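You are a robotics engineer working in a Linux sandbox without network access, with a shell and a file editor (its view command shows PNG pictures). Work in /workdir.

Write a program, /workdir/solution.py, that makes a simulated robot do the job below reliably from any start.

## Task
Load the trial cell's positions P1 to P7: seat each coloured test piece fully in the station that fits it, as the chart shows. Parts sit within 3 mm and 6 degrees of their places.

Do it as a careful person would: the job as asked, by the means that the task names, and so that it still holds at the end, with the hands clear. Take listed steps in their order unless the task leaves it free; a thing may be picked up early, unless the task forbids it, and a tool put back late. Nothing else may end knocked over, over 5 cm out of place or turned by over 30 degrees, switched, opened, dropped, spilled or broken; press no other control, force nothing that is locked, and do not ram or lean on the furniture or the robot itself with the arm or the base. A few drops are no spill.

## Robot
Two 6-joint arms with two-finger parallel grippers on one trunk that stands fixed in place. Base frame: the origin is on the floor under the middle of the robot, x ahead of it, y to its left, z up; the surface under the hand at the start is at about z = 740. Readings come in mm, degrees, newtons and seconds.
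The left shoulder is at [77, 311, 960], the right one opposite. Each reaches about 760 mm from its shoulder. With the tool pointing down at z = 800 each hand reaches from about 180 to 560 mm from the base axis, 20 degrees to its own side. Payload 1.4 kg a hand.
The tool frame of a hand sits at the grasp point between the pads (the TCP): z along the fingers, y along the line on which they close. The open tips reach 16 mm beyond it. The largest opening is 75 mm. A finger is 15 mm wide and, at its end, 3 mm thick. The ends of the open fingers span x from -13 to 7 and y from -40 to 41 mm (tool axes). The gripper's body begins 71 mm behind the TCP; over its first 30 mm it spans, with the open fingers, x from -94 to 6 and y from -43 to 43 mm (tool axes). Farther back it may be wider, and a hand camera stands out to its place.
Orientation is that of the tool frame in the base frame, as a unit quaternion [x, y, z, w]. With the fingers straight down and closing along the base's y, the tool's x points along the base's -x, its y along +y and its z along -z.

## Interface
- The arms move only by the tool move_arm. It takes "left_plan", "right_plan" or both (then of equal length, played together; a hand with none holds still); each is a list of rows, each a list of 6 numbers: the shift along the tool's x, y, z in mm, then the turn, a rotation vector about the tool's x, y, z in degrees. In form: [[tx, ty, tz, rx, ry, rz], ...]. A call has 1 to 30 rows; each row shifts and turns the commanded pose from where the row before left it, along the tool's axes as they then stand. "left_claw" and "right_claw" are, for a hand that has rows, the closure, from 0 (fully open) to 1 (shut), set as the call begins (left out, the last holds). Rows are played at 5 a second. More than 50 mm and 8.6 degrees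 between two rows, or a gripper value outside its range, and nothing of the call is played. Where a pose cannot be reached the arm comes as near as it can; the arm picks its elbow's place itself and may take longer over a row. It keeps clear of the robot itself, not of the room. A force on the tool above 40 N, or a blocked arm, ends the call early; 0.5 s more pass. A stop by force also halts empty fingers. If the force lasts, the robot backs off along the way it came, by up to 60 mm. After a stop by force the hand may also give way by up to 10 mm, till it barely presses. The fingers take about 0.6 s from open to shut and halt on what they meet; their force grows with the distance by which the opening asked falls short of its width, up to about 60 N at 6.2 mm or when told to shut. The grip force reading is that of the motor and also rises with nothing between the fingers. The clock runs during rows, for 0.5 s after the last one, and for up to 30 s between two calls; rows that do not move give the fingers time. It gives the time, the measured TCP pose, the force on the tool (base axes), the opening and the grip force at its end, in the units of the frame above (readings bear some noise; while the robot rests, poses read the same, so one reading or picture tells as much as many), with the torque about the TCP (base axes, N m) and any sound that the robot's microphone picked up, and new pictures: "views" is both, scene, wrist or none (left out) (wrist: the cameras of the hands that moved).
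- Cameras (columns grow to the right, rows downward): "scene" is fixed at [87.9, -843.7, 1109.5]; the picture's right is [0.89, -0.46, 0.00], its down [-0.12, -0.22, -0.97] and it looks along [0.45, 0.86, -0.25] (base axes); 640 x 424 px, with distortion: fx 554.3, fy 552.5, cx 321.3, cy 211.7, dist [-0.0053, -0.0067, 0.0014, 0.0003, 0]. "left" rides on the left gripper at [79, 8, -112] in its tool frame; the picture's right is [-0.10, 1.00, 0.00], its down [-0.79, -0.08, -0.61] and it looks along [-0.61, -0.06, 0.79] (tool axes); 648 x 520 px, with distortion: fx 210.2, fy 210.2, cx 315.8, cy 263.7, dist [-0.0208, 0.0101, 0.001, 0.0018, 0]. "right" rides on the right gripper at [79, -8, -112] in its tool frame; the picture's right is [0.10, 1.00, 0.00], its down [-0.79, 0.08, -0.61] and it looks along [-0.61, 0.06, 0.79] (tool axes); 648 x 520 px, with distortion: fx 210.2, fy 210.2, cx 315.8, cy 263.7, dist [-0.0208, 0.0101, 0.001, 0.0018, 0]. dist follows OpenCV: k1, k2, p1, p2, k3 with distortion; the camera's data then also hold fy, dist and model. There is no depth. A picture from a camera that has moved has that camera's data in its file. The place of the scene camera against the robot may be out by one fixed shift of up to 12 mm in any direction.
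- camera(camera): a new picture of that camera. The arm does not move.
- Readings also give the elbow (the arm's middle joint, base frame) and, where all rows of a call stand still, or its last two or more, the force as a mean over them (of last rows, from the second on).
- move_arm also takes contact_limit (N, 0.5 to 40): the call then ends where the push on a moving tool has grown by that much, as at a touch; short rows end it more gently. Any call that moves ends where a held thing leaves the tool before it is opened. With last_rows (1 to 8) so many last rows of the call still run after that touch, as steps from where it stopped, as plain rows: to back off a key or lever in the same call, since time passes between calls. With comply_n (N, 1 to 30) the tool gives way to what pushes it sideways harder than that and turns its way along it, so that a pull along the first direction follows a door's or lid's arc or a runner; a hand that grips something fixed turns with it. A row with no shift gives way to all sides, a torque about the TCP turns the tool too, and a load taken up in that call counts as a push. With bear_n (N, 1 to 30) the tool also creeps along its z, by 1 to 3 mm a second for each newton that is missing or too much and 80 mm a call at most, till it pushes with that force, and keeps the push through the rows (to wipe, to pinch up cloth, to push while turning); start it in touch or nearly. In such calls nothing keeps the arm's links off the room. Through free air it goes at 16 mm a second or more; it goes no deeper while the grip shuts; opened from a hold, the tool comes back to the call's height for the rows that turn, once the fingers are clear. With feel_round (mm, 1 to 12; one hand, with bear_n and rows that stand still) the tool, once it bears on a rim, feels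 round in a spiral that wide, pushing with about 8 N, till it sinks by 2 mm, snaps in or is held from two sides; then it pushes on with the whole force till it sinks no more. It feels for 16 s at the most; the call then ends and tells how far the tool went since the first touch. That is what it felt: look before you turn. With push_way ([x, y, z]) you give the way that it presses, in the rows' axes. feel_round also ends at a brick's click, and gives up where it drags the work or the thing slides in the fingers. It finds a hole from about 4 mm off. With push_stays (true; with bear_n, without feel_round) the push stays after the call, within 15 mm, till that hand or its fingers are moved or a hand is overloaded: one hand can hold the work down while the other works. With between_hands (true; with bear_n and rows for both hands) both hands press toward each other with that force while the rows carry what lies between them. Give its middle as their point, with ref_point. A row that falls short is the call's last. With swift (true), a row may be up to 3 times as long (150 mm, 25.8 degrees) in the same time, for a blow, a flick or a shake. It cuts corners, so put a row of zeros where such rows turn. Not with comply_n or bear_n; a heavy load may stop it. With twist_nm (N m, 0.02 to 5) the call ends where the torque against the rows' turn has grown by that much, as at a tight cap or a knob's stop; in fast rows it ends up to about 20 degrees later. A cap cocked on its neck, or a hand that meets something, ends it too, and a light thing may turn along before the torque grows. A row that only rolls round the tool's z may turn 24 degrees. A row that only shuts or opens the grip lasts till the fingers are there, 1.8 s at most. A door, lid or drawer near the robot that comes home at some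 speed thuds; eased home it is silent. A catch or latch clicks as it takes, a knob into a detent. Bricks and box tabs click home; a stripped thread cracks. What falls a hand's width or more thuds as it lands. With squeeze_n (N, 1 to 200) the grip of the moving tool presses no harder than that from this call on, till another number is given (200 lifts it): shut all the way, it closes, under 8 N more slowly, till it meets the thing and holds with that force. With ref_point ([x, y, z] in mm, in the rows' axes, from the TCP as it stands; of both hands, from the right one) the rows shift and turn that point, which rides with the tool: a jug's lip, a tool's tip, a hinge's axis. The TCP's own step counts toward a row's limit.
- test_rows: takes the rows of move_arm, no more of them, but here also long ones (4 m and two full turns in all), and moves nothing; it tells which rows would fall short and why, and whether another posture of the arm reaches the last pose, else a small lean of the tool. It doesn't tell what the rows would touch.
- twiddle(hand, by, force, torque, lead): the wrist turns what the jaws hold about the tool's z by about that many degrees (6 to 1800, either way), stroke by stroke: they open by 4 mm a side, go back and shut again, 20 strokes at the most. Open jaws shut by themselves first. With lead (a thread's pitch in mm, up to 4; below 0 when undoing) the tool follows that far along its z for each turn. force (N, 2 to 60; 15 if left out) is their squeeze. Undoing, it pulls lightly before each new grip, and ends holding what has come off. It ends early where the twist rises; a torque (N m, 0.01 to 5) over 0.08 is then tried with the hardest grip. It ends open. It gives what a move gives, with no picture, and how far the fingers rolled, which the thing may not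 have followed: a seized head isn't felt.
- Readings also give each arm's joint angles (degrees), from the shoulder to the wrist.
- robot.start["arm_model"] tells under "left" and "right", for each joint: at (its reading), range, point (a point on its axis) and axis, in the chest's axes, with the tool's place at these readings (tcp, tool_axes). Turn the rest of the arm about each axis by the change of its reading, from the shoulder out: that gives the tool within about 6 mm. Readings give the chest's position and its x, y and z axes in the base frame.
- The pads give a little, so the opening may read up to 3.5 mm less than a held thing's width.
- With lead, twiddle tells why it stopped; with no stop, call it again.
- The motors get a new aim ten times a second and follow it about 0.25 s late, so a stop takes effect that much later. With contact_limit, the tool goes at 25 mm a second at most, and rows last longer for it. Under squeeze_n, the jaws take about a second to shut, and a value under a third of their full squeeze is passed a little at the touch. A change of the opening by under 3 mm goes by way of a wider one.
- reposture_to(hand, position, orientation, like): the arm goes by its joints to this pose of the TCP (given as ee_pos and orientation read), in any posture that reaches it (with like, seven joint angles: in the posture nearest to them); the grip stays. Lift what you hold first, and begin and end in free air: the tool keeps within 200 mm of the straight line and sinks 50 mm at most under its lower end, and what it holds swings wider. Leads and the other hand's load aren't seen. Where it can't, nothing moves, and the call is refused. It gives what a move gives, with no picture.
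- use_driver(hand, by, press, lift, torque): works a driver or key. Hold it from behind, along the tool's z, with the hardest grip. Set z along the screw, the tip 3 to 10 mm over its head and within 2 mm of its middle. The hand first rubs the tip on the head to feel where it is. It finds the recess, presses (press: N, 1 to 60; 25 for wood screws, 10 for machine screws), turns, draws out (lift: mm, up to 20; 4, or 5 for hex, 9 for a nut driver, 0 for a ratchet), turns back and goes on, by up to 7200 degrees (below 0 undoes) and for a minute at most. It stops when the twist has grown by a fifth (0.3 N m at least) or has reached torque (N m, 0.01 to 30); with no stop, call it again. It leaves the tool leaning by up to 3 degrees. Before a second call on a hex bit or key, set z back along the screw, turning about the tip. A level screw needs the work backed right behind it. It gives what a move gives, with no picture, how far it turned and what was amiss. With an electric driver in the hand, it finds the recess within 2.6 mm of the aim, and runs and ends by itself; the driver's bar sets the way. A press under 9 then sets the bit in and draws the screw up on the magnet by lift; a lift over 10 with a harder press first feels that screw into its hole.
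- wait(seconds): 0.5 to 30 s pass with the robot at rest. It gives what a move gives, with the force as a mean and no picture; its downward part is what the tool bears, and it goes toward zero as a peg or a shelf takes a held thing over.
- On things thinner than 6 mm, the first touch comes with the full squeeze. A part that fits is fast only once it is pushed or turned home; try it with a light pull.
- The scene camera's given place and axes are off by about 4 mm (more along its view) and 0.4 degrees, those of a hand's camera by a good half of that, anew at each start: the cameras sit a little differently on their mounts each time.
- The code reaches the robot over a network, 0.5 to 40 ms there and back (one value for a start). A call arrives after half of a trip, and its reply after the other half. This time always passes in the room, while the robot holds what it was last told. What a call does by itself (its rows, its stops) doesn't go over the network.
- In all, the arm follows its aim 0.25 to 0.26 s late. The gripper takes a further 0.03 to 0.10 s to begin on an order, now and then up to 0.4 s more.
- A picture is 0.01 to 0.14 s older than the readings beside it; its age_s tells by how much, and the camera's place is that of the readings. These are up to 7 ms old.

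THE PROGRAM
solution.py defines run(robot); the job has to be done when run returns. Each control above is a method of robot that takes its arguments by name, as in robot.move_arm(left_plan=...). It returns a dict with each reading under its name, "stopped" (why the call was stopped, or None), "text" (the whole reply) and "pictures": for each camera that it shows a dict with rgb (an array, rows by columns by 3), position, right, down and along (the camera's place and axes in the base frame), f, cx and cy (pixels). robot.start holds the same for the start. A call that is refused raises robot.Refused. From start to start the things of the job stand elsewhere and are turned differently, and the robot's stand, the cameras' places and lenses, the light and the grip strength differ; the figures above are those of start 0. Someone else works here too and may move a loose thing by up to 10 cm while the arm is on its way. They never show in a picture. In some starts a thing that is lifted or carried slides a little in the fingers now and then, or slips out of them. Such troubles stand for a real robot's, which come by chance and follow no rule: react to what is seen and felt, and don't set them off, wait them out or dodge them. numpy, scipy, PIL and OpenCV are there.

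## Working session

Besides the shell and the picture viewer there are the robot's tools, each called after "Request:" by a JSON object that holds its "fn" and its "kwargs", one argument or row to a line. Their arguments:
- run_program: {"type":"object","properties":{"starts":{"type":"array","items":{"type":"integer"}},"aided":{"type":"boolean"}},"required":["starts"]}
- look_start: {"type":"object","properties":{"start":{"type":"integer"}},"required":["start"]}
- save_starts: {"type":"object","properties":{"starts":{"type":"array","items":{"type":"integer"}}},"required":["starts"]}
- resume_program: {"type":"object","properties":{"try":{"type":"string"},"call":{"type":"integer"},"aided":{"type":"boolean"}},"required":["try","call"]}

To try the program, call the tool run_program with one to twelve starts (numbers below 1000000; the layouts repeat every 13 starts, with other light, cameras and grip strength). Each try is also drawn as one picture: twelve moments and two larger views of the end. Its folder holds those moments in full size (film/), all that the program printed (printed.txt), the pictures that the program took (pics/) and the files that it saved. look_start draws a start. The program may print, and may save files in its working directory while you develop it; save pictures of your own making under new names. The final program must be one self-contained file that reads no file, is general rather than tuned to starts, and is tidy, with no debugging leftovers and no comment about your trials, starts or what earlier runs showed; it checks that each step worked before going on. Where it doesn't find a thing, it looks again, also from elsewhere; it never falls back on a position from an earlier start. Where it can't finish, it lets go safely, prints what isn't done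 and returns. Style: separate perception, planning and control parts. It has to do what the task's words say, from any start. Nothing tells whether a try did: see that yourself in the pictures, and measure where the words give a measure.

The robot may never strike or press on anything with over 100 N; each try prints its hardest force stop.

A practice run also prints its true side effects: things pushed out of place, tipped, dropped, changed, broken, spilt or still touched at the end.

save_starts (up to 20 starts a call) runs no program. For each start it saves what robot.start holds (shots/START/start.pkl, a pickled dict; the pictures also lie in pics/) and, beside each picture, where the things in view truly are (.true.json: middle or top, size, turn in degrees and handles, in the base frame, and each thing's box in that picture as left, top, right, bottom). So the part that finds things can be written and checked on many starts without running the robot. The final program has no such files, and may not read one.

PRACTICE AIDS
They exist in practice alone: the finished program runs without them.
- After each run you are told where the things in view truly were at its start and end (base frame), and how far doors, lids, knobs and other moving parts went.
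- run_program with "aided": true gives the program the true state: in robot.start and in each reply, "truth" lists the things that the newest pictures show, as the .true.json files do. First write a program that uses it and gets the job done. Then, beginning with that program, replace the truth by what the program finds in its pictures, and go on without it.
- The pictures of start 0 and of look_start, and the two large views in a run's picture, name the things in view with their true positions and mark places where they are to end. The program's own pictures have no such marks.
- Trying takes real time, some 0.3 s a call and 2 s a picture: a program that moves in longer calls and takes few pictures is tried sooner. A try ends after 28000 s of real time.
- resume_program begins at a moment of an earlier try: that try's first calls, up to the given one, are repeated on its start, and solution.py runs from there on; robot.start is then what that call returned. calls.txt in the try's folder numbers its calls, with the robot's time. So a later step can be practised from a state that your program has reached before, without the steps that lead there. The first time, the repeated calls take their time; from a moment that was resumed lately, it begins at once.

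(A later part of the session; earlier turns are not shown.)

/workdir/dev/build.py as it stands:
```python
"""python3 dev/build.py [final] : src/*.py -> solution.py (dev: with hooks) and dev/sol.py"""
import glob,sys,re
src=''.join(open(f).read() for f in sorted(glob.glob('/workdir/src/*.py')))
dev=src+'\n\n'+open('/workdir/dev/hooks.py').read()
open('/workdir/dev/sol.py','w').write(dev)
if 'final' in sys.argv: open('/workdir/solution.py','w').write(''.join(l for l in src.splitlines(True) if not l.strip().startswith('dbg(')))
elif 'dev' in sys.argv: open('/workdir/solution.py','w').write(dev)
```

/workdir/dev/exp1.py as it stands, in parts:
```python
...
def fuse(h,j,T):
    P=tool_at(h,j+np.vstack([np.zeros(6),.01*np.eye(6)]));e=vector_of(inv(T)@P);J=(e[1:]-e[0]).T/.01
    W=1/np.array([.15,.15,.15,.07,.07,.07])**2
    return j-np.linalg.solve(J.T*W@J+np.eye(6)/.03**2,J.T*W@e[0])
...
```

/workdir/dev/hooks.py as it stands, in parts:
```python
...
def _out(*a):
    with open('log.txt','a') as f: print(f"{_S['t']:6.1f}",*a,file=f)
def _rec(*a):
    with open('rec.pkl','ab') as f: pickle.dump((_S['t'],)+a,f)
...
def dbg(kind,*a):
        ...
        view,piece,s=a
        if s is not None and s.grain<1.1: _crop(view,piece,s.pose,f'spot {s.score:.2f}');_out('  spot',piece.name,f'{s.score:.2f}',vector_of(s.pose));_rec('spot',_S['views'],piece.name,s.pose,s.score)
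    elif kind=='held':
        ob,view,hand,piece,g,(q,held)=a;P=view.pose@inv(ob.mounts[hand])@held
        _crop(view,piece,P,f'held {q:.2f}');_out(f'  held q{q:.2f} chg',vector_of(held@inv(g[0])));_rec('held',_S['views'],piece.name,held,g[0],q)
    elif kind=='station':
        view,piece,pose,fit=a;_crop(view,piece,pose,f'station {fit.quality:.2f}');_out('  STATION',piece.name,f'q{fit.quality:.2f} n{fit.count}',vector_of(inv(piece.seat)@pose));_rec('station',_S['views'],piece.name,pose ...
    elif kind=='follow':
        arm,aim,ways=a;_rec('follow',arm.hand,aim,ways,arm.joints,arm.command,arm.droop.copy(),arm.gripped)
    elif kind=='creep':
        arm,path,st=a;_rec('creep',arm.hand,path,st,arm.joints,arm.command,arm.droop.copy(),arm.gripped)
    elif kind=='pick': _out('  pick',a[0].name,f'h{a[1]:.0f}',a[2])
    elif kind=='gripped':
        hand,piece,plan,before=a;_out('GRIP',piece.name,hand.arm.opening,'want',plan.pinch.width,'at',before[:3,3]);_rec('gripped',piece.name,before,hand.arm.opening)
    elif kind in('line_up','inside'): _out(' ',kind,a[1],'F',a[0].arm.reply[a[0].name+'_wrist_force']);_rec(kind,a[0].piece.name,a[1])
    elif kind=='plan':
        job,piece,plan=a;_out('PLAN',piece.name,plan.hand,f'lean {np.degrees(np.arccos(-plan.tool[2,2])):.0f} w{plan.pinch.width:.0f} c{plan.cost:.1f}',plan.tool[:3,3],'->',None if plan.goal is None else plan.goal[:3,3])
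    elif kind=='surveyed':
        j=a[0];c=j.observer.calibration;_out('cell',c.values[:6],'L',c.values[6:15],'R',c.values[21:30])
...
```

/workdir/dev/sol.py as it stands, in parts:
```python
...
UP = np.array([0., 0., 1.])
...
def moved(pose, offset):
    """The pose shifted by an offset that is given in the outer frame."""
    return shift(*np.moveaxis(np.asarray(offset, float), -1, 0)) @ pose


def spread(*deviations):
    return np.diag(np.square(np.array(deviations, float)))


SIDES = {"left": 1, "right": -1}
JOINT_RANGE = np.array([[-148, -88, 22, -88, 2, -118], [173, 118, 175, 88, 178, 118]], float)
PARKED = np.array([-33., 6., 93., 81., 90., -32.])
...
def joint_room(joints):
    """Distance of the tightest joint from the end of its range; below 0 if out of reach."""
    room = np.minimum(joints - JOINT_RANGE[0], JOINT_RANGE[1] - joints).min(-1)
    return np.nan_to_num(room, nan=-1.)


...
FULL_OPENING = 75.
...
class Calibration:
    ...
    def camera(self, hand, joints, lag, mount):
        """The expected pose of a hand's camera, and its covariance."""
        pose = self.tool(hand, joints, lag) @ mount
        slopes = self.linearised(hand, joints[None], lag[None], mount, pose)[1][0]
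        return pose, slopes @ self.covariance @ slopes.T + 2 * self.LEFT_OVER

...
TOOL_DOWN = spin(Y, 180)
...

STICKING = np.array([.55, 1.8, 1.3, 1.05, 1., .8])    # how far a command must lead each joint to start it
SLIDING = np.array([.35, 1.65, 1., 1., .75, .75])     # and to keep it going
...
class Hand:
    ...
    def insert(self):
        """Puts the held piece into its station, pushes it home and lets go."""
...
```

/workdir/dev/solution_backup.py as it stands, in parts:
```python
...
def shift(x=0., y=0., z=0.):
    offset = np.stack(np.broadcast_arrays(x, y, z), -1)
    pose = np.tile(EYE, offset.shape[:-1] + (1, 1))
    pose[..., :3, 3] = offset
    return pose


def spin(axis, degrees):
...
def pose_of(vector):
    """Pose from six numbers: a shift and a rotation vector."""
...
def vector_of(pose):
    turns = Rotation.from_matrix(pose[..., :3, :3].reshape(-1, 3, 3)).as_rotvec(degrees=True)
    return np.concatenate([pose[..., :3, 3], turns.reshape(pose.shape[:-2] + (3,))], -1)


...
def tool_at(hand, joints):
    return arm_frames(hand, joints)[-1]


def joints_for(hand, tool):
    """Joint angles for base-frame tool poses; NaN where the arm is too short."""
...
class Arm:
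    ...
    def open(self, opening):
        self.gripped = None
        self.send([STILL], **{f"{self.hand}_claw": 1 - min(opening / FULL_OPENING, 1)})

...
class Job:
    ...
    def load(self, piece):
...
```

```bash
cd /workdir/dev; cat > an2.py <<'E'
from exp1 import *
np.set_printoptions(precision=2,suppress=True,linewidth=190)
log=pickle.load(open(sys.argv[1],'rb'))
prev=None
for a,t,d in log:
    q={h:fuse(h,*d[h][0]) for h in d}
    if a[0]=='pulse':
        j=a[2]
        print(a[1],'J%d'%(j+1),'%5.2f'%a[3],*[f"| {(q[h]-prev[h])[j]:5.2f} oth {np.abs(np.delete(q[h]-prev[h],j)).max():4.2f}" for h in d])
    else: print(a,*[f"{q[h]-d[h][1]}" for h in d])
    prev=q
E
python3 an2.py ../runs/012_start5/log.pkl
```

```text
('start',) [-0.07 -0.07  0.03 -0.03 -0.08 -0.08] [ 0.   -0.02  0.05 -0.03 -0.02 -0.01]
('settle', 500) [-0.11  0.5   0.08  0.06 -0.1   0.09] [ 0.01 -0.    0.47 -0.05 -0.01 -0.1 ]
('settle', 500) [ 0.03  0.32  0.07  0.04 -0.02  0.09] [ 0.11  0.29 -0.   -0.02 -0.11 -0.1 ]
('settle', 500) [ 0.03  0.38 -0.04  0.14 -0.02  0.2 ] [ 0.02  0.38  0.35 -0.06 -0.09 -0.12]
500 J1  1.00 |  0.08 oth 0.06 | -0.00 oth 0.01
500 J1  1.15 |  0.05 oth 0.07 |  0.06 oth 0.01
500 J1  1.30 | -0.07 oth 0.01 | -0.04 oth 0.07
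500 J1  1.45 |  0.01 oth 0.01 |  0.06 oth 0.01
500 J1  1.60 |  0.07 oth 0.07 |  0.05 oth 0.01
500 J1  1.80 |  0.05 oth 0.07 | -0.01 oth 0.01
500 J1  2.00 |  0.05 oth 0.06 |  0.08 oth 0.03
500 J1  2.20 |  0.05 oth 0.03 |  0.16 oth 0.06
500 J1 -1.00 |  0.07 oth 0.11 |  0.01 oth 0.01
500 J1 -1.15 |  0.02 oth 0.01 |  0.01 oth 0.01
500 J1 -1.30 |  0.05 oth 0.02 |  0.07 oth 0.01
500 J1 -1.45 |  0.02 oth 0.05 | -0.06 oth 0.01
500 J1 -1.60 | -0.09 oth 0.07 | -0.02 oth 0.01
500 J1 -1.80 | -0.06 oth 0.06 | -0.10 oth 0.01
500 J1 -2.00 |  0.06 oth 0.05 |  0.02 oth 0.10
500 J1 -2.20 | -0.07 oth 0.05 | -0.05 oth 0.07
('settle', 500) [ 0.13  0.28  0.06  0.05 -0.12  0.11] [ 0.02  0.59 -0.42  0.16 -0.09 -0.12]
500 J2  1.00 |  0.01 oth 0.06 | -0.02 oth 0.06
500 J2  1.15 |  0.01 oth 0.06 |  0.01 oth 0.08
500 J2  1.30 |  0.00 oth 0.07 |  0.01 oth 0.09
500 J2  1.45 |  0.03 oth 0.13 |  0.69 oth 0.12
500 J2  1.60 |  0.15 oth 0.06 |  0.43 oth 0.11
500 J2  1.80 |  0.41 oth 0.08 |  0.57 oth 0.02
500 J2 -1.00 | -0.00 oth 0.07 |  0.01 oth 0.07
500 J2 -1.15 |  0.02 oth 0.09 | -0.01 oth 0.01
500 J2 -1.30 | -0.01 oth 0.16 | -0.09 oth 0.11
500 J2 -1.45 | -0.07 oth 0.08 | -0.29 oth 0.07
500 J2 -1.60 | -0.08 oth 0.08 | -0.20 oth 0.09
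500 J2 -1.80 | -0.24 oth 0.10 | -0.13 oth 0.10
('settle', 500) [ 0.02  0.49  0.45 -0.26 -0.11  0.11] [ 0.03  0.5   0.26 -0.06 -0.1  -0.11]
500 J3  1.00 |  0.10 oth 0.09 | -0.01 oth 0.15
500 J3  1.15 |  0.03 oth 0.10 | -0.01 oth 0.04
500 J3  1.30 |  0.31 oth 0.02 |  0.00 oth 0.09
500 J3  1.45 |  0.05 oth 0.08 |  0.10 oth 0.06
500 J3  1.60 |  0.41 oth 0.02 |  0.34 oth 0.03
500 J3  1.80 |  0.69 oth 0.07 |  0.28 oth 0.02
500 J3  2.00 |  0.74 oth 0.06 |  0.22 oth 0.07
500 J3  2.20 |  0.50 oth 0.11 | -0.00 oth 0.05
500 J3 -1.00 | -0.01 oth 0.11 | -0.81 oth 0.07
500 J3 -1.15 | -0.17 oth 0.03 | -0.81 oth 0.05
500 J3 -1.30 | -0.04 oth 0.11 | -0.40 oth 0.10
500 J3 -1.45 | -0.10 oth 0.10 | -0.09 oth 0.06
500 J3 -1.60 | -0.72 oth 0.08 | -1.07 oth 0.09
500 J3 -1.80 | -0.59 oth 0.08 | -1.02 oth 0.12
500 J3 -2.00 | -0.30 oth 0.11 | -1.32 oth 0.10
500 J3 -2.20 | -0.20 oth 0.10 | -1.30 oth 0.09
('settle', 500) [-0.11  0.6  -0.13 -0.15 -0.08  0.1 ] [-0.04  0.79 -0.03 -0.33 -0.08 -0.19]
500 J4  1.00 |  0.00 oth 0.09 | -0.03 oth 0.07
500 J4  1.15 | -0.01 oth 0.02 |  0.02 oth 0.06
500 J4  1.30 | -0.00 oth 0.02 |  0.47 oth 0.04
500 J4  1.45 | -0.01 oth 0.02 |  0.42 oth 0.06
500 J4  1.60 |  0.02 oth 0.13 |  0.30 oth 0.04
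500 J4  1.80 |  0.02 oth 0.07 |  0.10 oth 0.01
500 J4  2.00 |  0.16 oth 0.09 |  0.60 oth 0.02
500 J4  2.20 |  0.21 oth 0.11 |  0.62 oth 0.06
500 J4 -1.00 | -0.10 oth 0.05 | -0.41 oth 0.01
500 J4 -1.15 | -0.08 oth 0.10 | -0.28 oth 0.04
500 J4 -1.30 | -0.21 oth 0.09 | -0.02 oth 0.21
500 J4 -1.45 | -0.11 oth 0.08 | -0.01 oth 0.21
500 J4 -1.60 | -0.49 oth 0.06 | -0.50 oth 0.07
500 J4 -1.80 | -0.52 oth 0.06 | -0.29 oth 0.08
500 J4 -2.00 | -0.69 oth 0.13 | -0.11 oth 0.31
500 J4 -2.20 | -0.88 oth 0.06 | -0.77 oth 0.10
('settle', 500) [-0.07  0.8  -0.11 -0.43  0.08  0.19] [-0.02  0.67  0.24 -0.37 -0.19 -0.1 ]
500 J5  1.00 |  0.03 oth 0.06 |  0.08 oth 0.02
500 J5  1.15 | -0.02 oth 0.05 |  0.09 oth 0.07
500 J5  1.30 |  0.19 oth 0.02 |  0.11 oth 0.01
500 J5  1.45 |  0.11 oth 0.09 |  0.10 oth 0.02
500 J5  1.60 |  0.31 oth 0.11 |  0.41 oth 0.06
500 J5  1.80 |  0.30 oth 0.03 |  0.32 oth 0.10
500 J5  2.00 |  0.40 oth 0.09 |  0.41 oth 0.01
500 J5  2.20 |  0.39 oth 0.09 |  0.39 oth 0.29
500 J5 -1.00 | -0.09 oth 0.05 | -0.01 oth 0.19
500 J5 -1.15 | -0.08 oth 0.01 |  0.00 oth 0.02
500 J5 -1.30 | -0.11 oth 0.01 | -0.00 oth 0.09
500 J5 -1.45 | -0.20 oth 0.05 | -0.21 oth 0.06
500 J5 -1.60 | -0.10 oth 0.01 | -0.32 oth 0.07
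500 J5 -1.80 | -0.31 oth 0.05 | -0.37 oth 0.06
500 J5 -2.00 | -0.38 oth 0.09 | -0.33 oth 0.02
500 J5 -2.20 | -0.41 oth 0.02 | -0.59 oth 0.03
('settle', 500) [ 0.    0.61  0.26 -0.67  0.    0.1 ] [-0.03  1.   -0.33 -0.15 -0.09 -0.  ]
500 J6  1.00 | -0.01 oth 0.09 |  0.00 oth 0.07
500 J6  1.15 | -0.00 oth 0.01 |  0.00 oth 0.01
500 J6  1.30 |  0.02 oth 0.07 |  0.12 oth 0.07
500 J6  1.45 | -0.00 oth 0.08 |  0.28 oth 0.04
500 J6  1.60 |  0.09 oth 0.03 |  0.30 oth 0.03
500 J6  1.80 |  0.11 oth 0.02 |  0.41 oth 0.07
500 J6  2.00 |  0.08 oth 0.10 |  0.30 oth 0.05
500 J6  2.20 |  0.10 oth 0.06 |  0.60 oth 0.40
500 J6 -1.00 |  0.00 oth 0.02 | -0.01 oth 0.07
500 J6 -1.15 |  0.00 oth 0.01 | -0.00 oth 0.02
500 J6 -1.30 | -0.11 oth 0.04 | -0.01 oth 0.07
500 J6 -1.45 | -0.28 oth 0.07 | -0.00 oth 0.06
500 J6 -1.60 | -0.21 oth 0.10 | -0.20 oth 0.08
500 J6 -1.80 | -0.19 oth 0.03 | -0.28 oth 0.02
500 J6 -2.00 | -0.32 oth 0.04 | -0.22 oth 0.02
500 J6 -2.20 | -0.18 oth 0.05 | -0.18 oth 0.05
('settle', 500) [ 0.07  0.67 -0.07 -0.07 -0.07  0.21] [-0.03  0.87 -0.34 -0.25 -0.1  -0.11]
('settle', 700) [ 0.02  1.   -0.43  0.19 -0.1   0.09] [ 0.03  1.04 -0.57  0.17 -0.21  0.  ]
('settle', 700) [ 0.08  1.04 -0.57  0.27 -0.    0.1 ] [ 0.07  0.99 -0.93  0.29 -0.1  -0.1 ]
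('settle', 700) [ 0.06  1.14 -1.17  0.48  0.01  0.28] [ 0.08  1.17 -0.34  0.29 -0.1  -0.1 ]
700 J1  1.00 | -0.05 oth 0.09 | -0.06 oth 0.06
700 J1  1.15 | -0.02 oth 0.19 | -0.03 oth 0.08
700 J1  1.30 | -0.02 oth 0.12 |  0.01 oth 0.16
700 J1  1.45 | -0.05 oth 0.18 |  0.00 oth 0.00
700 J1  1.60 |  0.04 oth 0.12 |  0.01 oth 0.02
700 J1  1.80 |  0.01 oth 0.01 | -0.03 oth 0.11
700 J1  2.00 |  0.00 oth 0.01 |  0.01 oth 0.01
700 J1  2.20 | -0.01 oth 0.12 |  0.03 oth 0.02
700 J1 -1.00 |  0.04 oth 0.01 | -0.02 oth 0.02
700 J1 -1.15 | -0.05 oth 0.10 | -0.06 oth 0.01
700 J1 -1.30 | -0.00 oth 0.10 | -0.07 oth 0.07
700 J1 -1.45 | -0.06 oth 0.07 | -0.07 oth 0.01
700 J1 -1.60 | -0.04 oth 0.01 | -0.08 oth 0.14
700 J1 -1.80 | -0.09 oth 0.20 | -0.14 oth 0.21
700 J1 -2.00 | -0.08 oth 0.05 | -0.21 oth 0.82
700 J1 -2.20 | -0.01 oth 0.04 | -0.28 oth 0.39
('settle', 700) [ 0.2   0.98 -0.83  0.3   0.1   0.3 ] [ 0.02  1.15 -1.16  0.48 -0.11 -0.01]
700 J2  1.00 |  0.01 oth 0.03 | -0.06 oth 0.07
700 J2  1.15 |  0.00 oth 0.01 | -0.05 oth 0.44
700 J2  1.30 |  0.18 oth 0.34 |  0.02 oth 0.17
700 J2  1.45 | -0.07 oth 0.13 |  0.28 oth 1.20
700 J2  1.60 | -0.11 oth 0.20 |  0.80 oth 1.22
700 J2  1.80 | -0.02 oth 0.07 |  0.90 oth 1.09
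700 J2 -1.00 | -0.12 oth 0.50 |  0.01 oth 0.22
700 J2 -1.15 |  0.00 oth 0.12 | -0.11 oth 0.08
700 J2 -1.30 |  0.04 oth 0.11 |  0.03 oth 0.06
700 J2 -1.45 |  0.16 oth 0.34 |  0.07 oth 0.41
700 J2 -1.60 | -0.11 oth 0.20 | -0.09 oth 0.10
700 J2 -1.80 |  0.09 oth 0.20 | -0.01 oth 0.19
('settle', 700) [-0.01  0.9  -0.94  0.28 -0.29  0.21] [-0.02  1.5  -0.02  0.1  -0.3  -0.11]
700 J3  1.00 |  0.50 oth 0.17 |  0.08 oth 0.07
700 J3  1.15 |  0.31 oth 0.18 |  0.69 oth 0.08
700 J3  1.30 |  0.17 oth 0.09 |  1.51 oth 0.78
700 J3  1.45 | -0.07 oth 0.03 |  1.42 oth 0.30
700 J3  1.60 | -0.01 oth 0.07 |  0.18 oth 0.10
700 J3  1.80 |  0.00 oth 0.03 | -0.12 oth 0.09
700 J3  2.00 |  0.42 oth 0.09 | -0.18 oth 0.08
700 J3  2.20 |  0.28 oth 0.10 |  0.50 oth 0.10
700 J3 -1.00 |  0.00 oth 0.04 | -1.02 oth 0.11
700 J3 -1.15 | -0.02 oth 0.06 | -1.00 oth 0.13
700 J3 -1.30 | -0.20 oth 0.10 | -1.38 oth 0.16
700 J3 -1.45 |  0.10 oth 0.11 | -2.41 oth 0.39
700 J3 -1.60 |  0.25 oth 0.17 | -0.93 oth 0.18
700 J3 -1.80 |  0.06 oth 0.08 | -0.46 oth 0.17
700 J3 -2.00 | -0.13 oth 0.08 | -1.20 oth 0.09
700 J3 -2.20 | -0.48 oth 0.12 | -2.31 oth 0.21
('settle', 700) [ 0.11  0.98 -0.75  0.28 -0.1   0.21] [-0.02  1.45 -0.67  0.36 -0.2   0.01]
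700 J4  1.00 | -0.00 oth 0.02 | -0.08 oth 0.22
700 J4  1.15 | -0.10 oth 0.11 |  0.02 oth 0.07
700 J4  1.30 | -0.01 oth 0.07 | -0.01 oth 0.10
700 J4  1.45 |  0.00 oth 0.09 |  0.07 oth 0.13
700 J4  1.60 |  0.02 oth 0.02 |  0.11 oth 0.07
700 J4  1.80 | -0.01 oth 0.27 |  0.72 oth 0.10
700 J4  2.00 | -0.00 oth 0.51 |  0.51 oth 0.20
700 J4  2.20 | -0.08 oth 0.14 |  0.69 oth 1.09
700 J4 -1.00 | -0.01 oth 0.01 | -0.20 oth 0.31
700 J4 -1.15 | -0.38 oth 0.07 | -0.11 oth 0.30
700 J4 -1.30 | -0.50 oth 0.21 | -0.07 oth 0.05
700 J4 -1.45 | -0.51 oth 0.27 | -0.02 oth 0.43
700 J4 -1.60 | -0.59 oth 0.20 | -0.31 oth 0.02
700 J4 -1.80 | -0.13 oth 0.15 | -0.08 oth 0.17
700 J4 -2.00 | -0.58 oth 0.14 | -0.11 oth 0.11
700 J4 -2.20 | -0.59 oth 0.11 | -0.71 oth 0.03
('settle', 700) [ 0.08  0.97 -0.44 -0.01 -0.2   0.2 ] [-0.04  1.38 -1.24  0.69 -0.19 -0.1 ]
700 J5  1.00 | -0.01 oth 0.19 | -0.01 oth 0.92
700 J5  1.15 |  0.00 oth 0.03 |  0.00 oth 0.60
700 J5  1.30 |  0.02 oth 0.10 | -0.02 oth 0.58
700 J5  1.45 |  0.00 oth 0.10 |  0.01 oth 0.20
700 J5  1.60 | -0.00 oth 0.01 |  0.22 oth 0.23
700 J5  1.80 |  0.21 oth 0.04 |  0.19 oth 0.09
700 J5  2.00 |  0.18 oth 0.04 |  0.20 oth 0.07
700 J5  2.20 |  0.39 oth 0.11 |  0.40 oth 0.04
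700 J5 -1.00 |  0.09 oth 0.09 | -0.29 oth 0.07
700 J5 -1.15 | -0.10 oth 0.04 | -0.13 oth 0.04
700 J5 -1.30 | -0.11 oth 0.04 | -0.19 oth 0.21
700 J5 -1.45 | -0.20 oth 0.09 | -0.21 oth 0.17
700 J5 -1.60 | -0.49 oth 0.11 | -0.28 oth 0.13
700 J5 -1.80 | -0.40 oth 0.08 | -0.30 oth 0.13
700 J5 -2.00 | -0.40 oth 0.10 | -0.60 oth 0.15
700 J5 -2.20 | -0.50 oth 0.05 | -0.83 oth 0.22
('settle', 700) [-0.07  0.66  0.16 -0.11 -0.41 -0.  ] [-0.04  1.69 -1.25  0.37 -0.09  0.1 ]
700 J6  1.00 |  0.01 oth 0.02 |  0.10 oth 0.50
700 J6  1.15 | -0.00 oth 0.01 | -0.01 oth 0.59
700 J6  1.30 | -0.00 oth 0.08 |  0.10 oth 0.60
700 J6  1.45 |  0.00 oth 0.06 |  0.11 oth 0.42
700 J6  1.60 |  0.08 oth 0.05 |  0.19 oth 0.58
700 J6  1.80 |  0.10 oth 0.02 |  0.42 oth 0.04
700 J6  2.00 |  0.09 oth 0.08 |  0.59 oth 0.18
700 J6  2.20 |  0.11 oth 0.14 |  0.61 oth 0.10
700 J6 -1.00 | -0.00 oth 0.01 |  0.10 oth 0.02
700 J6 -1.15 | -0.08 oth 0.05 | -0.01 oth 0.03
700 J6 -1.30 | -0.02 oth 0.01 |  0.01 oth 0.04
700 J6 -1.45 | -0.01 oth 0.02 |  0.00 oth 0.03
700 J6 -1.60 | -0.19 oth 0.10 | -0.00 oth 0.20
700 J6 -1.80 | -0.20 oth 0.08 | -0.19 oth 0.09
700 J6 -2.00 | -0.30 oth 0.07 | -0.20 oth 0.09
700 J6 -2.20 | -0.39 oth 0.13 | -0.30 oth 0.02
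('settle', 700) [-0.06  0.86 -0.07  0.06 -0.31  0.12] [ 0.02  1.45 -0.74  0.4  -0.2  -0.09]
('drift',) [ 0.    0.8   0.05 -0.03 -0.29  0.1 ] [-0.08  1.45 -1.08  0.46 -0.4  -0.21]
('drift',) [-0.06  0.78 -0.15 -0.03 -0.42  0.19] [-0.05  1.35 -0.65  0.29 -0.42 -0.1 ]
('drift',) [-0.11  0.96 -0.45 -0.02 -0.5   0.1 ] [-0.12  1.55 -0.75  0.49 -0.39 -0.1 ]
('drift',) [-0.11  0.91 -0.42 -0.01 -0.6   0.11] [-0.01  1.44 -0.57  0.28 -0.31  0.09]
('drift',) [-0.09  0.89 -0.47  0.05 -0.52  0.11] [-0.09  1.08 -0.95  0.28 -0.3   0.09]
('drift',) [-0.06  0.87 -0.45 -0.03 -0.48  0.21] [-0.1   1.35 -1.05  0.29 -0.4  -0.11]
('drift',) [-0.01  0.79  0.24 -0.12 -0.31  0.3 ] [-0.03  1.27 -0.11  0.12 -0.38 -0.09]
('drift',) [-0.1   0.77  0.23 -0.14 -0.6   0.09] [-0.07  1.28 -0.63  0.39 -0.41 -0.1 ]
('drift',) [-0.12  0.96 -0.24 -0.01 -0.49  0.2 ] [-0.08  1.17 -0.14 -0.01 -0.6  -0.01]
('drift',) [-0.1   0.93  0.01 -0.14 -0.59  0.1 ] [-0.02  1.28 -2.04  0.89 -0.6   0.  ]
('drift',) [-0.1   0.93  0.03  0.07 -0.51  0.19] [-0.2   1.37 -1.45  0.68 -0.6  -0.01]
('drift',) [-0.02  0.96 -0.44  0.19 -0.58  0.3 ] [-0.07  1.37 -0.55  0.28 -0.7  -0.  ]
('drift',) [-0.12  0.83  0.21 -0.14 -0.69  0.11] [-0.11  1.46 -0.67  0.17 -0.59  0.  ]
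('drift',) [-0.12  1.07 -0.75  0.28 -0.59  0.31] [-0.11  1.34 -0.67  0.37 -0.69  0.09]
('drift',) [-0.11  0.86  0.15 -0.12 -0.7   0.2 ] [-0.09  1.34  0.32 -0.04 -0.7  -0.09]
('drift',) [-0.18  0.85  0.14 -0.12 -0.79  0.31] [-0.14  0.98 -0.64 -0.01 -0.79 -0.  ]
('drift',) [-0.18  0.78 -0.25  0.07 -0.81  0.3 ] [-0.11  1.47 -0.43  0.3  -0.7  -0.01]
('drift',) [-0.19  0.76  0.04 -0.03 -0.8   0.19] [-0.11  1.   -0.13  0.09 -0.8  -0.1 ]
('drift',) [-0.19  0.69  0.36 -0.31 -0.9   0.29] [-0.21  1.03 -1.08  0.56 -0.89  0.01]
('drift',) [-0.17  0.78 -0.54  0.09 -0.8   0.2 ] [-0.15  0.96 -1.35  0.48 -0.78 -0.01]
('drift',) [-0.13  0.79 -0.13 -0.   -0.88  0.29] [-0.18  1.17 -0.85  0.28 -0.81 -0.01]
('drift',) [-0.09  0.69 -0.33  0.08 -0.8   0.3 ] [-0.16  1.09 -1.86  0.86 -0.82  0.11]
('drift',) [-0.27  0.85 -0.45  0.18 -1.01  0.2 ] [-0.22  1.18 -0.05  0.08 -0.91 -0.01]
('drift',) [-0.22  0.84 -0.56  0.28 -0.89  0.28] [-0.17  1.15 -0.55  0.09 -1.    0.02]
('drift',) [-0.29  0.77 -0.13  0.01 -0.99  0.19] [-0.12  0.74 -1.16  0.19 -0.9   0.09]
('drift',) [-0.23  0.78 -0.24 -0.02 -0.98  0.2 ] [-0.2   1.49 -0.74  0.48 -1.2   0.1 ]
('drift',) [-0.21  0.74 -0.17 -0.03 -0.88  0.4 ] [-0.18  1.17 -0.23  0.2  -1.1   0.09]
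('drift',) [-0.2   0.68  0.57 -0.21 -1.01  0.4 ] [-0.15  1.05  0.05  0.09 -1.01  0.12]
('drift',) [-0.13  0.6   0.07 -0.22 -0.89  0.31] [-0.28  1.03 -0.06 -0.01 -1.11 -0.08]
('drift',) [-0.2   0.74 -0.07 -0.03 -1.    0.29] [-0.22  0.98 -0.56  0.37 -1.01  0.19]
('reposture',) [-0.14  0.7  -0.01 -0.1  -0.69  0.28] [-0.06  1.04 -0.68  0.37 -0.71  0.19]
('after',) [-0.02  0.65  0.06 -0.1  -0.18  0.09] [ 0.04  0.79  0.06  0.18 -0.    0.09]
('after',) [ 0.    0.58  0.85 -0.03 -0.1   0.09] [-0.02  0.42 -0.07 -0.12 -0.09 -0.1 ]
('after',) [ 0.02  0.64 -0.25  0.09 -0.11  0.2 ] [-0.06  0.77  0.54  0.17 -0.11 -0.11]
('after',) [-0.01  0.49  0.95 -0.23  0.01  0.1 ] [-0.03  0.59  0.57 -0.21  0.   -0.  ]
('round',) [ 0.09  0.58  0.54 -0.13  0.01 -0.2 ] [ 0.09  0.55  0.53 -0.22  0.1   1.2 ]
('round',) [ 0.1   0.46  0.63 -0.24  0.01 -1.51] [ 0.19  0.55  0.44 -0.22  0.09  3.2 ]
('round',) [ 0.17  0.46  0.55 -0.22  0.1  -2.59] [ 0.22  0.53  0.36 -0.19  0.09  5.1 ]
('round',) [ 0.17  0.4   0.55 -0.23  0.01 -3.69] [ 0.3   0.48  0.37 -0.21  0.09  6.89]
('round',) [ 0.26  0.34  0.63 -0.32  0.12 -4.9 ] [ 0.43  0.37 -0.44  0.19  0.18  8.81]
('round',) [ 0.29  0.32  0.58 -0.31  0.1  -6.39] [ 0.54  0.38 -0.54  0.19  0.19 10.7 ]
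('round',) [ 0.33  0.29  0.57 -0.31  0.09 -7.21] [ 0.7   0.33 -0.47  0.17  0.19 12.59]
('round',) [ 0.42  0.4   0.25 -0.12  0.19 -8.21] [ 0.93  0.28 -0.46  0.17  0.29 14.4 ]
('round',) [ 0.47  0.3   0.35 -0.23  0.21 -9.6 ] [ 1.04  0.37 -0.66  0.18  0.3  16.31]
('round',) [  0.57   0.26   0.35  -0.22   0.32 -10.69] [ 1.21  0.34 -0.68  0.17  0.5  18.69]
('round',) [  0.68   0.25   0.34  -0.22   0.41 -12.01] [ 1.42  0.32 -0.82  0.28  0.6  20.5 ]
('round',) [  0.77   0.14   0.54  -0.32   0.51 -12.71] [ 1.63  0.3  -0.82  0.29  0.8  22.  ]
('wait',) [  0.78   0.15   0.54  -0.32   0.51 -12.71] [ 1.67  0.29 -0.82  0.29  0.82 22.  ]
('wait',) [  0.79   0.18   0.47  -0.3    0.51 -12.71] [ 1.68  0.29 -0.83  0.29  0.82 22.  ]
('wait',) [  0.79   0.18   0.47  -0.3    0.51 -12.71] [ 1.68  0.32 -0.9   0.31  0.82 22.  ]
('wait',) [  0.79   0.18   0.47  -0.3    0.51 -12.71] [ 1.71  0.31 -0.9   0.31  0.9  22.  ]
('wait',) [  0.8    0.17   0.47  -0.3    0.51 -12.71] [ 1.72  0.3  -0.9   0.32  0.9  22.  ]
('wait',) [  0.81   0.17   0.48  -0.3    0.51 -12.71] [ 1.73  0.29 -0.93  0.39  0.9  22.01]
('wait',) [  0.81   0.17   0.45  -0.22   0.49 -12.91] [ 1.74  0.29 -0.94  0.39  0.9  22.01]
('wait',) [  0.82   0.17   0.45  -0.22   0.49 -12.91] [ 1.74  0.29 -0.94  0.39  0.9  22.01]
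```

```bash
cd /workdir/dev; cat > an3.py <<'E'
from exp1 import *
np.set_printoptions(precision=4,suppress=True,linewidth=190)
log=pickle.load(open('../runs/012_start5/log.pkl','rb'))
for h in SIDES:
    Y_=np.array([fuse(h,*d[h][0])-d[h][1] for a,t,d in log if a[0]=='drift']);print(h,np.polyfit(np.arange(30),Y_,1)[0])
print(np.diff([t for a,t,d in log if a[0]=='drift']))
h='left';q=joints_for(h,shift(700,300,880)@spin(Y,-50)@TOOL_DOWN);print(q)
Ms=tool_at(h,np.array([q]+[q+D*[1,1,-1,1,1,1]*(-1)**(k//2)*(1.25-k*.06) for k in range(12)]+[q]))
rows=vector_of(inv(Ms[:-1])@Ms[1:]);print(rows)
def R4(R):
    M=np.eye(4);M[:3,:3]=R;return M
hyp={'exact':lambda r:pose_of(r),
'turnfirst':lambda r:pose_of(r*[0,0,0,1,1,1])@shift(*r[:3]),
'half':lambda r:pose_of(r/2)@pose_of(r/2),
'xyz':lambda r:shift(*r[:3])@R4(Rotation.from_euler('xyz',r[3:],degrees=True).as_matrix()),
'XYZ':lambda r:shift(*r[:3])@R4(Rotation.from_euler('XYZ',r[3:],degrees=True).as_matrix()),
'r2':lambda r:pose_of(r.round(2)),'r1':lambda r:pose_of(r.round(1))}
for n,f in hyp.items():
    M=Ms[0]
    for r in rows: M=M@f(r)
    print(n,joints_for(h,M)-q)
E
python3 an3.py
```

```text
left [-0.0063 -0.0064  0.0043 -0.0001 -0.0226  0.0066]
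right [-0.0058 -0.013   0.0117 -0.0048 -0.028   0.0057]
[3.1 3.2 3.1 3.1 3.2 3.1 3.2 3.1 3.1 3.2 3.1 3.2 3.1 3.1 3.2 3.1 3.1 3.2 3.1 3.1 3.2 3.1 3.2 3.1 3.1 3.2 3.1 3.2 3.1]
[-0.     54.8316 58.95   16.2184 90.      0.    ]
[[ 13.34    -4.8055   9.6725  -0.7476   1.926   -0.528 ]
 [ -0.6348   0.23    -0.472    0.037   -0.0919   0.024 ]
 [-23.9219   8.9575 -19.0298   1.3437  -3.5949   1.0323]
 [  0.6291  -0.2322   0.4786  -0.0327   0.0939  -0.0293]
 [ 22.2874  -8.0387  15.9465  -1.201    3.2248  -0.9304]
 [ -0.6342   0.2303  -0.4728   0.0366  -0.0921   0.0245]
 [-19.0586   7.0996 -14.9896   1.066   -2.8512   0.819 ]
 [  0.6298  -0.232    0.4779  -0.0331   0.0937  -0.0288]
 [ 17.0772  -6.1785  12.365   -0.9241   2.4807  -0.7159]
 [ -0.6335   0.2306  -0.4736   0.0361  -0.0923   0.0251]
 [-14.1496   5.2449 -11.0022   0.7881  -2.1074   0.6055]
 [  0.6304  -0.2319   0.4771  -0.0336   0.0935  -0.0282]
 [  6.2368  -2.2785   4.643   -0.336    0.9169  -0.2701]]
exact [-0. -0.  0. -0. -0. -0.]
turnfirst [ 0.0022 -1.7602  3.2048 -1.4447  0.0017  0.0014]
half [ 0.0007 -0.4497  0.8211 -0.3714  0.0005  0.0005]
xyz [-0.0235  0.0366 -0.0959  0.1034 -0.1347 -0.1672]
XYZ [ 0.0237 -0.036   0.0945 -0.102   0.1354  0.1676]
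r2 [-0.0067  0.0026  0.0019 -0.0042 -0.0256  0.0054]
r1 [-0.0282 -0.0942  0.2337 -0.239  -0.1185 -0.0239]
```

```bash
cd /workdir
cat > dev/sh.py <<'E'
import sys,glob,cv2,numpy as np
run=sys.argv[1];ims=[]
for k in sys.argv[2:]:
    for f in sorted(glob.glob(f'/workdir/runs/{run}*/dbg/*_v{k}_*.jpg')): ims.append(cv2.imread(f))
c=4 if len(ims)<=12 else 5
while len(ims)%c: ims.append(ims[0]*0)
cv2.imwrite('/workdir/v/g.png',np.vstack([np.hstack(ims[k:k+c]) for k in range(0,len(ims),c)]))
E
python3 dev/sh.py 010_start5 19 29 38 39 40 45 48 62 75 80 83 101
```

```text
(no output)
```

View /workdir/v/g.png

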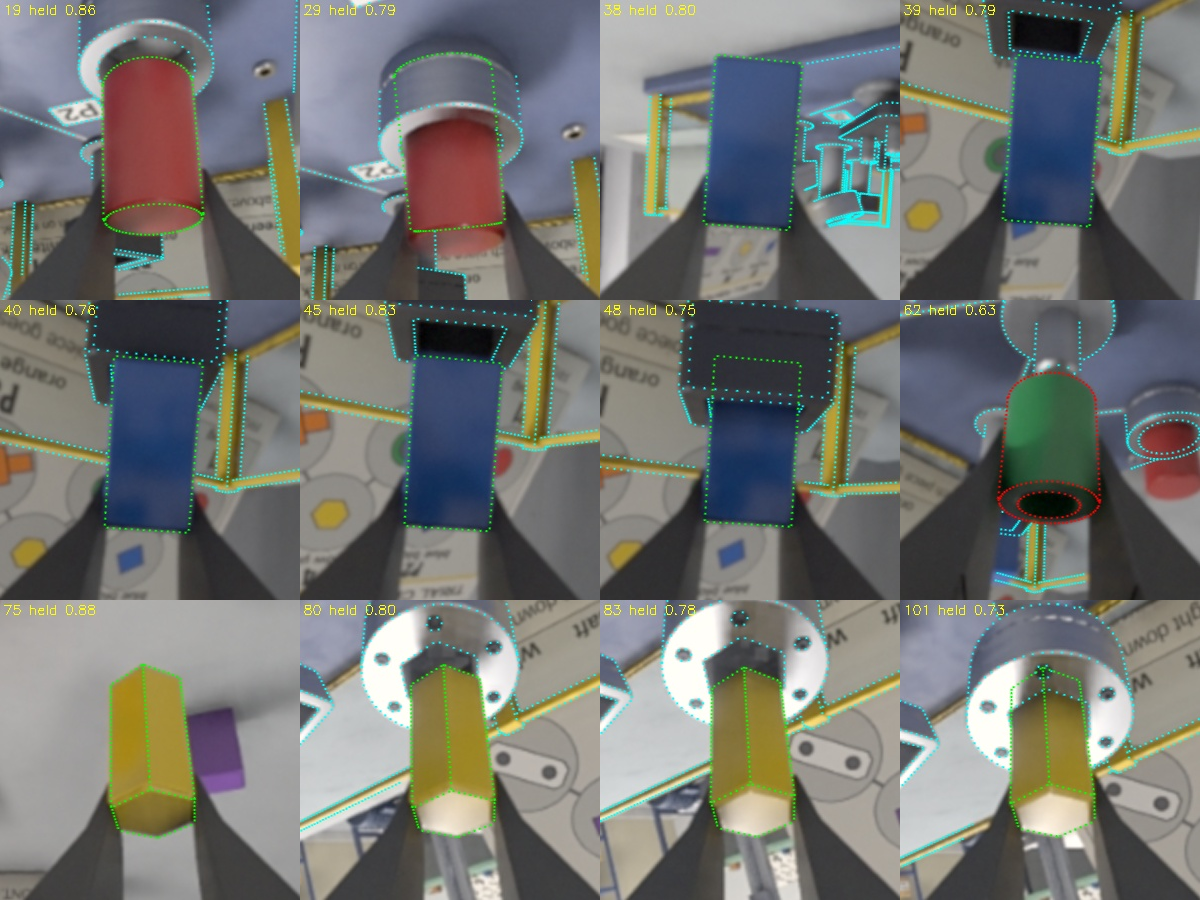

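```bash
cd /workdir; cp -r src src_v1; python3 - <<'E'
p='src/50_control.py';s=open(p).read()
s=s[:s.index('STICKING =')]+'''STIFFNESS = np.array([1400., 1400., 1400., 700., 175., 175.])   # N mm per degree
STICKING = np.array([.55, 1.8, 1.3, 1.05, 1., .8])    # how far a command must lead each joint to start it
SLIDING = np.array([.35, 1.65, 1., 1., .75, .75])     # and to keep it going
SHAKE = STICKING * [1, 1, -1, 1, 1, 1]
WRIST = np.array([0, 0, 0, 1, 1, 1])
TAP_GAIN = np.array([1, 1, 1, .55, .4, .33])          # turn of a joint per degree by which a tap exceeds its friction
STILL = [0.] * 6


class Mishap(Exception):
    """A step did not go as planned; the job looks again and goes on from what it finds."""


def resampled(path, costs, parts):
    """Points at these fractions of a path, measured by the costs of its steps."""
    way = np.r_[0, np.cumsum(costs + 1e-9)]
    return np.stack([np.interp(parts * way[-1], way, column) for column in path.T], -1)


def joints_in(reply, hand):
    """The joint angles that best fit both the rounded angles and the noisy pose of a reply."""
    tool = shift(*reply[f"{hand}_ee_pos"])
    tool[:3, :3] = Rotation.from_quat(reply[f"{hand}_orientation"]).as_matrix()
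    joints = np.delete(reply[f"{hand}_joint angles"], 2)
    miss, slopes = with_slopes(lambda trials: vector_of(inv(tool) @ tool_at(hand, trials)), joints)
    return joints - least_squares(slopes, miss, [.15] * 3 + [.07] * 3, [.03] * 6)


class Arm:
    """One soft arm, driven by its joint readings against the friction in its joints."""

    def __init__(self, robot, hand):
        self.robot, self.hand = robot, hand
        self.droop = np.array([0, .4, .3, -.05, 0, 0])     # where the joints come to rest, from the command
        self.taps = np.tile([0, 0, 0, 1.3, 1.05, 1.], (2, 1))   # the least tap that turns each joint, either way
        self.weight, self.gripped = 0., None               # of the held piece, and the opening on it
        self.read(robot.start)
        self.anchor()

    @property
    def lag(self):
        return np.clip(self.joints - self.command, -1.5 * STICKING, 1.5 * STICKING)

    def bend(self, joints, force):
        """How far the joints give under a force on the tool (N, base axes)."""
        slopes = with_slopes(lambda trials: tool_at(self.hand, trials)[..., :3, 3], joints)[1]
        return np.degrees(force @ slopes) / STIFFNESS

    def rest_command(self, joints):
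        """The command under which the joints stand at these angles with no help from friction."""
        return joints - self.droop - self.bend(joints, -self.weight * UP)

    # ---- talking to the robot

    def read(self, reply):
        self.joints, self.opening = joints_in(reply, self.hand), reply[f"{self.hand}_gripper_width"]
        self.reply = reply

    def anchor(self):
        """Sets the commanded pose, which the robot does not tell, to a known one."""
        turn = np.round(self.reply[f"{self.hand}_orientation"], 2)
        self.commanded = shift(*self.reply[f"{self.hand}_ee_pos"])
        self.commanded[:3, :3] = Rotation.from_quat(turn).as_matrix()
        self.command = joints_for(self.hand, self.commanded)
        self.read(self.robot.reposture_to(hand=self.hand, position=self.commanded[:3, 3].tolist(),
                                          orientation=turn.tolist(), like=self.reply[f"{self.hand}_joint angles"]))

    def send(self, rows, **options):
        for first in range(0, len(rows), 30):
            self.read(self.robot.move_arm(**{f"{self.hand}_plan": rows[first:first + 30]}, **options))
            dbg("sent", self)
            if self.reply["stopped"]:
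                self.command, self.commanded = self.joints, tool_at(self.hand, self.joints)
                raise Mishap(f"the {self.hand} arm was stopped: {self.reply['stopped']}")
        if self.gripped is not None and self.opening < self.gripped / 2:
            raise Mishap(f"the {self.hand} hand has lost its piece")

    def play(self, commands):
        """Sends joint commands, one a row. The robot keeps two decimals of a row, so these are summed."""
        commands = np.clip(commands, JOINT_RANGE[0] - [0, 0, 4, 0, 0, 0], JOINT_RANGE[1])
        rows = []
        for aim in tool_at(self.hand, commands):
            start = self.commanded
            change = vector_of(inv(start) @ aim)
            count = int(max(norm(change[:3]) / 49, norm(change[3:]) / 8.4)) + 1
            for part in range(1, count + 1):
                rows.append(vector_of(inv(self.commanded) @ start @ pose_of(change * part / count)).round(2).tolist())
                self.commanded = self.commanded @ pose_of(rows[-1])
        self.command = commands[-1]
        self.send(rows)

    # ---- moving against friction

    def follow(self, path, speed=1.):
        """Goes along a joint path, with the commands leading by what friction takes."""
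        steps = np.diff(tool_at(self.hand, path)[:, :3, 3], axis=0)
        costs = np.maximum(norm(steps, axis=1) / 30, norm(np.diff(path, axis=0), axis=1) / 5.5) / speed
        count = int(costs.sum()) + 4
        pace = np.minimum(np.minimum(np.arange(count) + 1, np.arange(count)[::-1] + .5), 3)
        aims = resampled(path, costs, np.r_[0, np.cumsum(pace)] / pace.sum())
        ways = np.clip(np.diff(aims, axis=0) / (.03 * pace[:, None]), -1, 1)
        commands = self.rest_command(aims[1:]) + ways * SLIDING
        self.play(np.vstack([commands, commands[-1]]))
        dbg("follow", self, path, ways[-1])

    def creep(self, path, strength, calming=8):
        """Goes along a joint path, a point a row, with a dying shake that frees the joints from friction."""
        aims = self.rest_command(np.vstack([path, np.repeat(path[-1:], calming, 0)]))
        sizes = np.r_[np.full(len(path), strength), np.linspace(strength, .55, calming + 1)[1:]]
        beats = sizes * (-1) ** (np.arange(len(aims)) // 2)
        self.play(np.vstack([aims + beats[:, None] * SHAKE, aims[-1]]))
        dbg("creep", self, path, strength)

    def settle(self, joints):
        """Comes to rest at these joint angles, in free air."""
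        self.creep(joints[None], 1.25, 11)
        self.droop += .25 * np.clip(self.joints - joints, -.6, .6)

    def tap(self, change):
        """Turns the wrist joints a little by one short pulse, and learns how hard a pulse must be."""
        change = np.clip(change, -.6, .6) * WRIST * (np.abs(change) > .05)
        way, before, rest = np.sign(change), self.joints, self.rest_command(self.joints)
        which = (way > 0).astype(int), np.arange(6)
        self.play(np.array([rest + way * self.taps[which] + change / TAP_GAIN, rest + change]))
        dbg("tap", self, change, self.taps[which], before)
        self.taps[which] += np.clip(.6 * way * (before + change - self.joints) / TAP_GAIN, -.4, .4)

    def swing(self, angle):
        """Turns the shoulder alone, slowly; friction holds the other joints as they are."""
        parts = np.linspace(0, 1, int(abs(angle) / .35) + 3)[:, None]
        before, shoulder = self.joints, np.eye(6)[1]
        self.play(self.rest_command(self.joints + parts * angle * shoulder) + np.sign(angle) * SLIDING * shoulder)
        dbg("swing", self, angle, before)

    def relax(self):
        """Stops pressing, without moving."""
        self.play(self.rest_command(self.joints[None]))

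    def open(self, opening):
        self.weight, self.gripped = 0., None
        self.send([STILL], **{f"{self.hand}_claw": 1 - min(opening / FULL_OPENING, 1)})

    def grip(self):
        self.send([STILL], **{f"{self.hand}_claw": 1.})

    def picture(self):
        return self.robot.camera(camera=self.hand)["pictures"][self.hand]
'''
open(p,'w').write(s)
p='src/10_geometry.py';s=open(p).read()
s=s.replace('''SIDES = {"left"''','''def with_slopes(function, values, step=.01):
    """A function's result at the values, and its slopes against each of them."""
    count = values.shape[-1]
    results = function(values[..., None, :] + step * np.eye(count + 1, count, -1))
    return results[..., 0, :], np.swapaxes(results[..., 1:, :] - results[..., :1, :], -1, -2) / step


def least_squares(slopes, wanted, noise, freedom):
    """The change for which slopes @ change comes nearest to what is wanted, each in its own measure."""
    gain = spread(*freedom) @ slopes.T
    return gain @ np.linalg.solve(slopes @ gain + spread(*noise), wanted)


SIDES = {"left"''',1)
open(p,'w').write(s)
p='dev/hooks.py';s=open(p).read()
s=s.replace("arm,aim,ways=a;_rec('follow',arm.hand,aim,ways,arm.joints,arm.command,arm.droop.copy(),arm.gripped)","arm,aim,ways=a;_rec('follow',arm.hand,aim,ways,arm.joints,arm.command,arm.weight,arm.gripped)")
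s=s.replace("_rec('creep',arm.hand,path,st,arm.joints,arm.command,arm.droop.copy(),arm.gripped)","""_rec('creep',arm.hand,path,st,arm.joints,arm.command,arm.weight,arm.gripped)
    elif kind=='tap':
        arm,ch,tp,bf=a;_rec('tap',arm.hand,ch,tp,bf,arm.joints,arm.command)
    elif kind=='swing':
        arm,an,bf=a;_rec('swing',arm.hand,an,bf,arm.joints,arm.command)""")
open(p,'w').write(s)
E
python3 dev/build.py; cat > dev/exp2.py <<'E'
import sys
sys.path.insert(0,'/workdir/dev')
import sol
from sol import *
def run(robot):
    sol.dbg('start',robot)
    rng=np.random.default_rng(int(abs(robot.start['left_ee_pos'][0])*10))
    for h in SIDES:
        arm=Arm(robot,h);s=SIDES[h]
        for k in range(14):
            while True:
                T=shift(rng.uniform(400,700),s*rng.uniform(230,370),rng.uniform(905,925))@spin(Z,rng.uniform(-35,35))@spin(Y,-rng.uniform(0,62))@TOOL_DOWN
                q=joints_for(h,T);q1=joints_for(h,moved(T,30*UP))
                if joint_room(q)>12 and joint_room(q1)>8: break
            arm.follow(np.linspace(arm.joints,q1,10))
            arm.follow(joints_for(h,moved(T,np.linspace(30,0,5)[:,None]*UP))+(arm.joints-q1)*np.linspace(1,0,5)[:,None],.5)
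            G=moved(T,-12*UP);qe=joints_for(h,G)
            miss=lambda Q:vector_of(inv(shift(*G[:3,3]))@tool_at(h,Q)@inv(G)@shift(*G[:3,3]))
            lift=np.eye(6)[1]*12/with_slopes(miss,qe)[1][2,1]
            arm.settle(qe+lift)
            def plan():
                dq=np.zeros(6)
                for _ in range(2):
                    m,J=with_slopes(miss,arm.joints+dq)
                    dq=least_squares(J,J@dq-m,[.2,.2,.2,2,2,2],[1e-6,30,1e-6,3,3,.7])
                m,J=with_slopes(miss,arm.joints+dq*[0,1,0,0,0,0]);m=m-J[:,1]*m[2]/J[2,1]
                return dq,m
            errs=[]
            for n in range(10):
                dq,m=plan();errs.append(norm(m[:2]))
                if norm(m[:2])<.45: break
                arm.tap(dq)
            arm.swing(dq[1]*1.25);z=miss(arm.joints)[2];m2=plan()[1]
            sol._out(h[0],q.round(0),'errs',np.array(errs),'rot',m[3:],'after',m2[:2],'z',round(z,1),arm.taps[:,3:].ravel())
        arm.follow(np.linspace(arm.joints,PARKED,10))
E
cp dev/exp2.py solution.py
```

```text
(no output)
```

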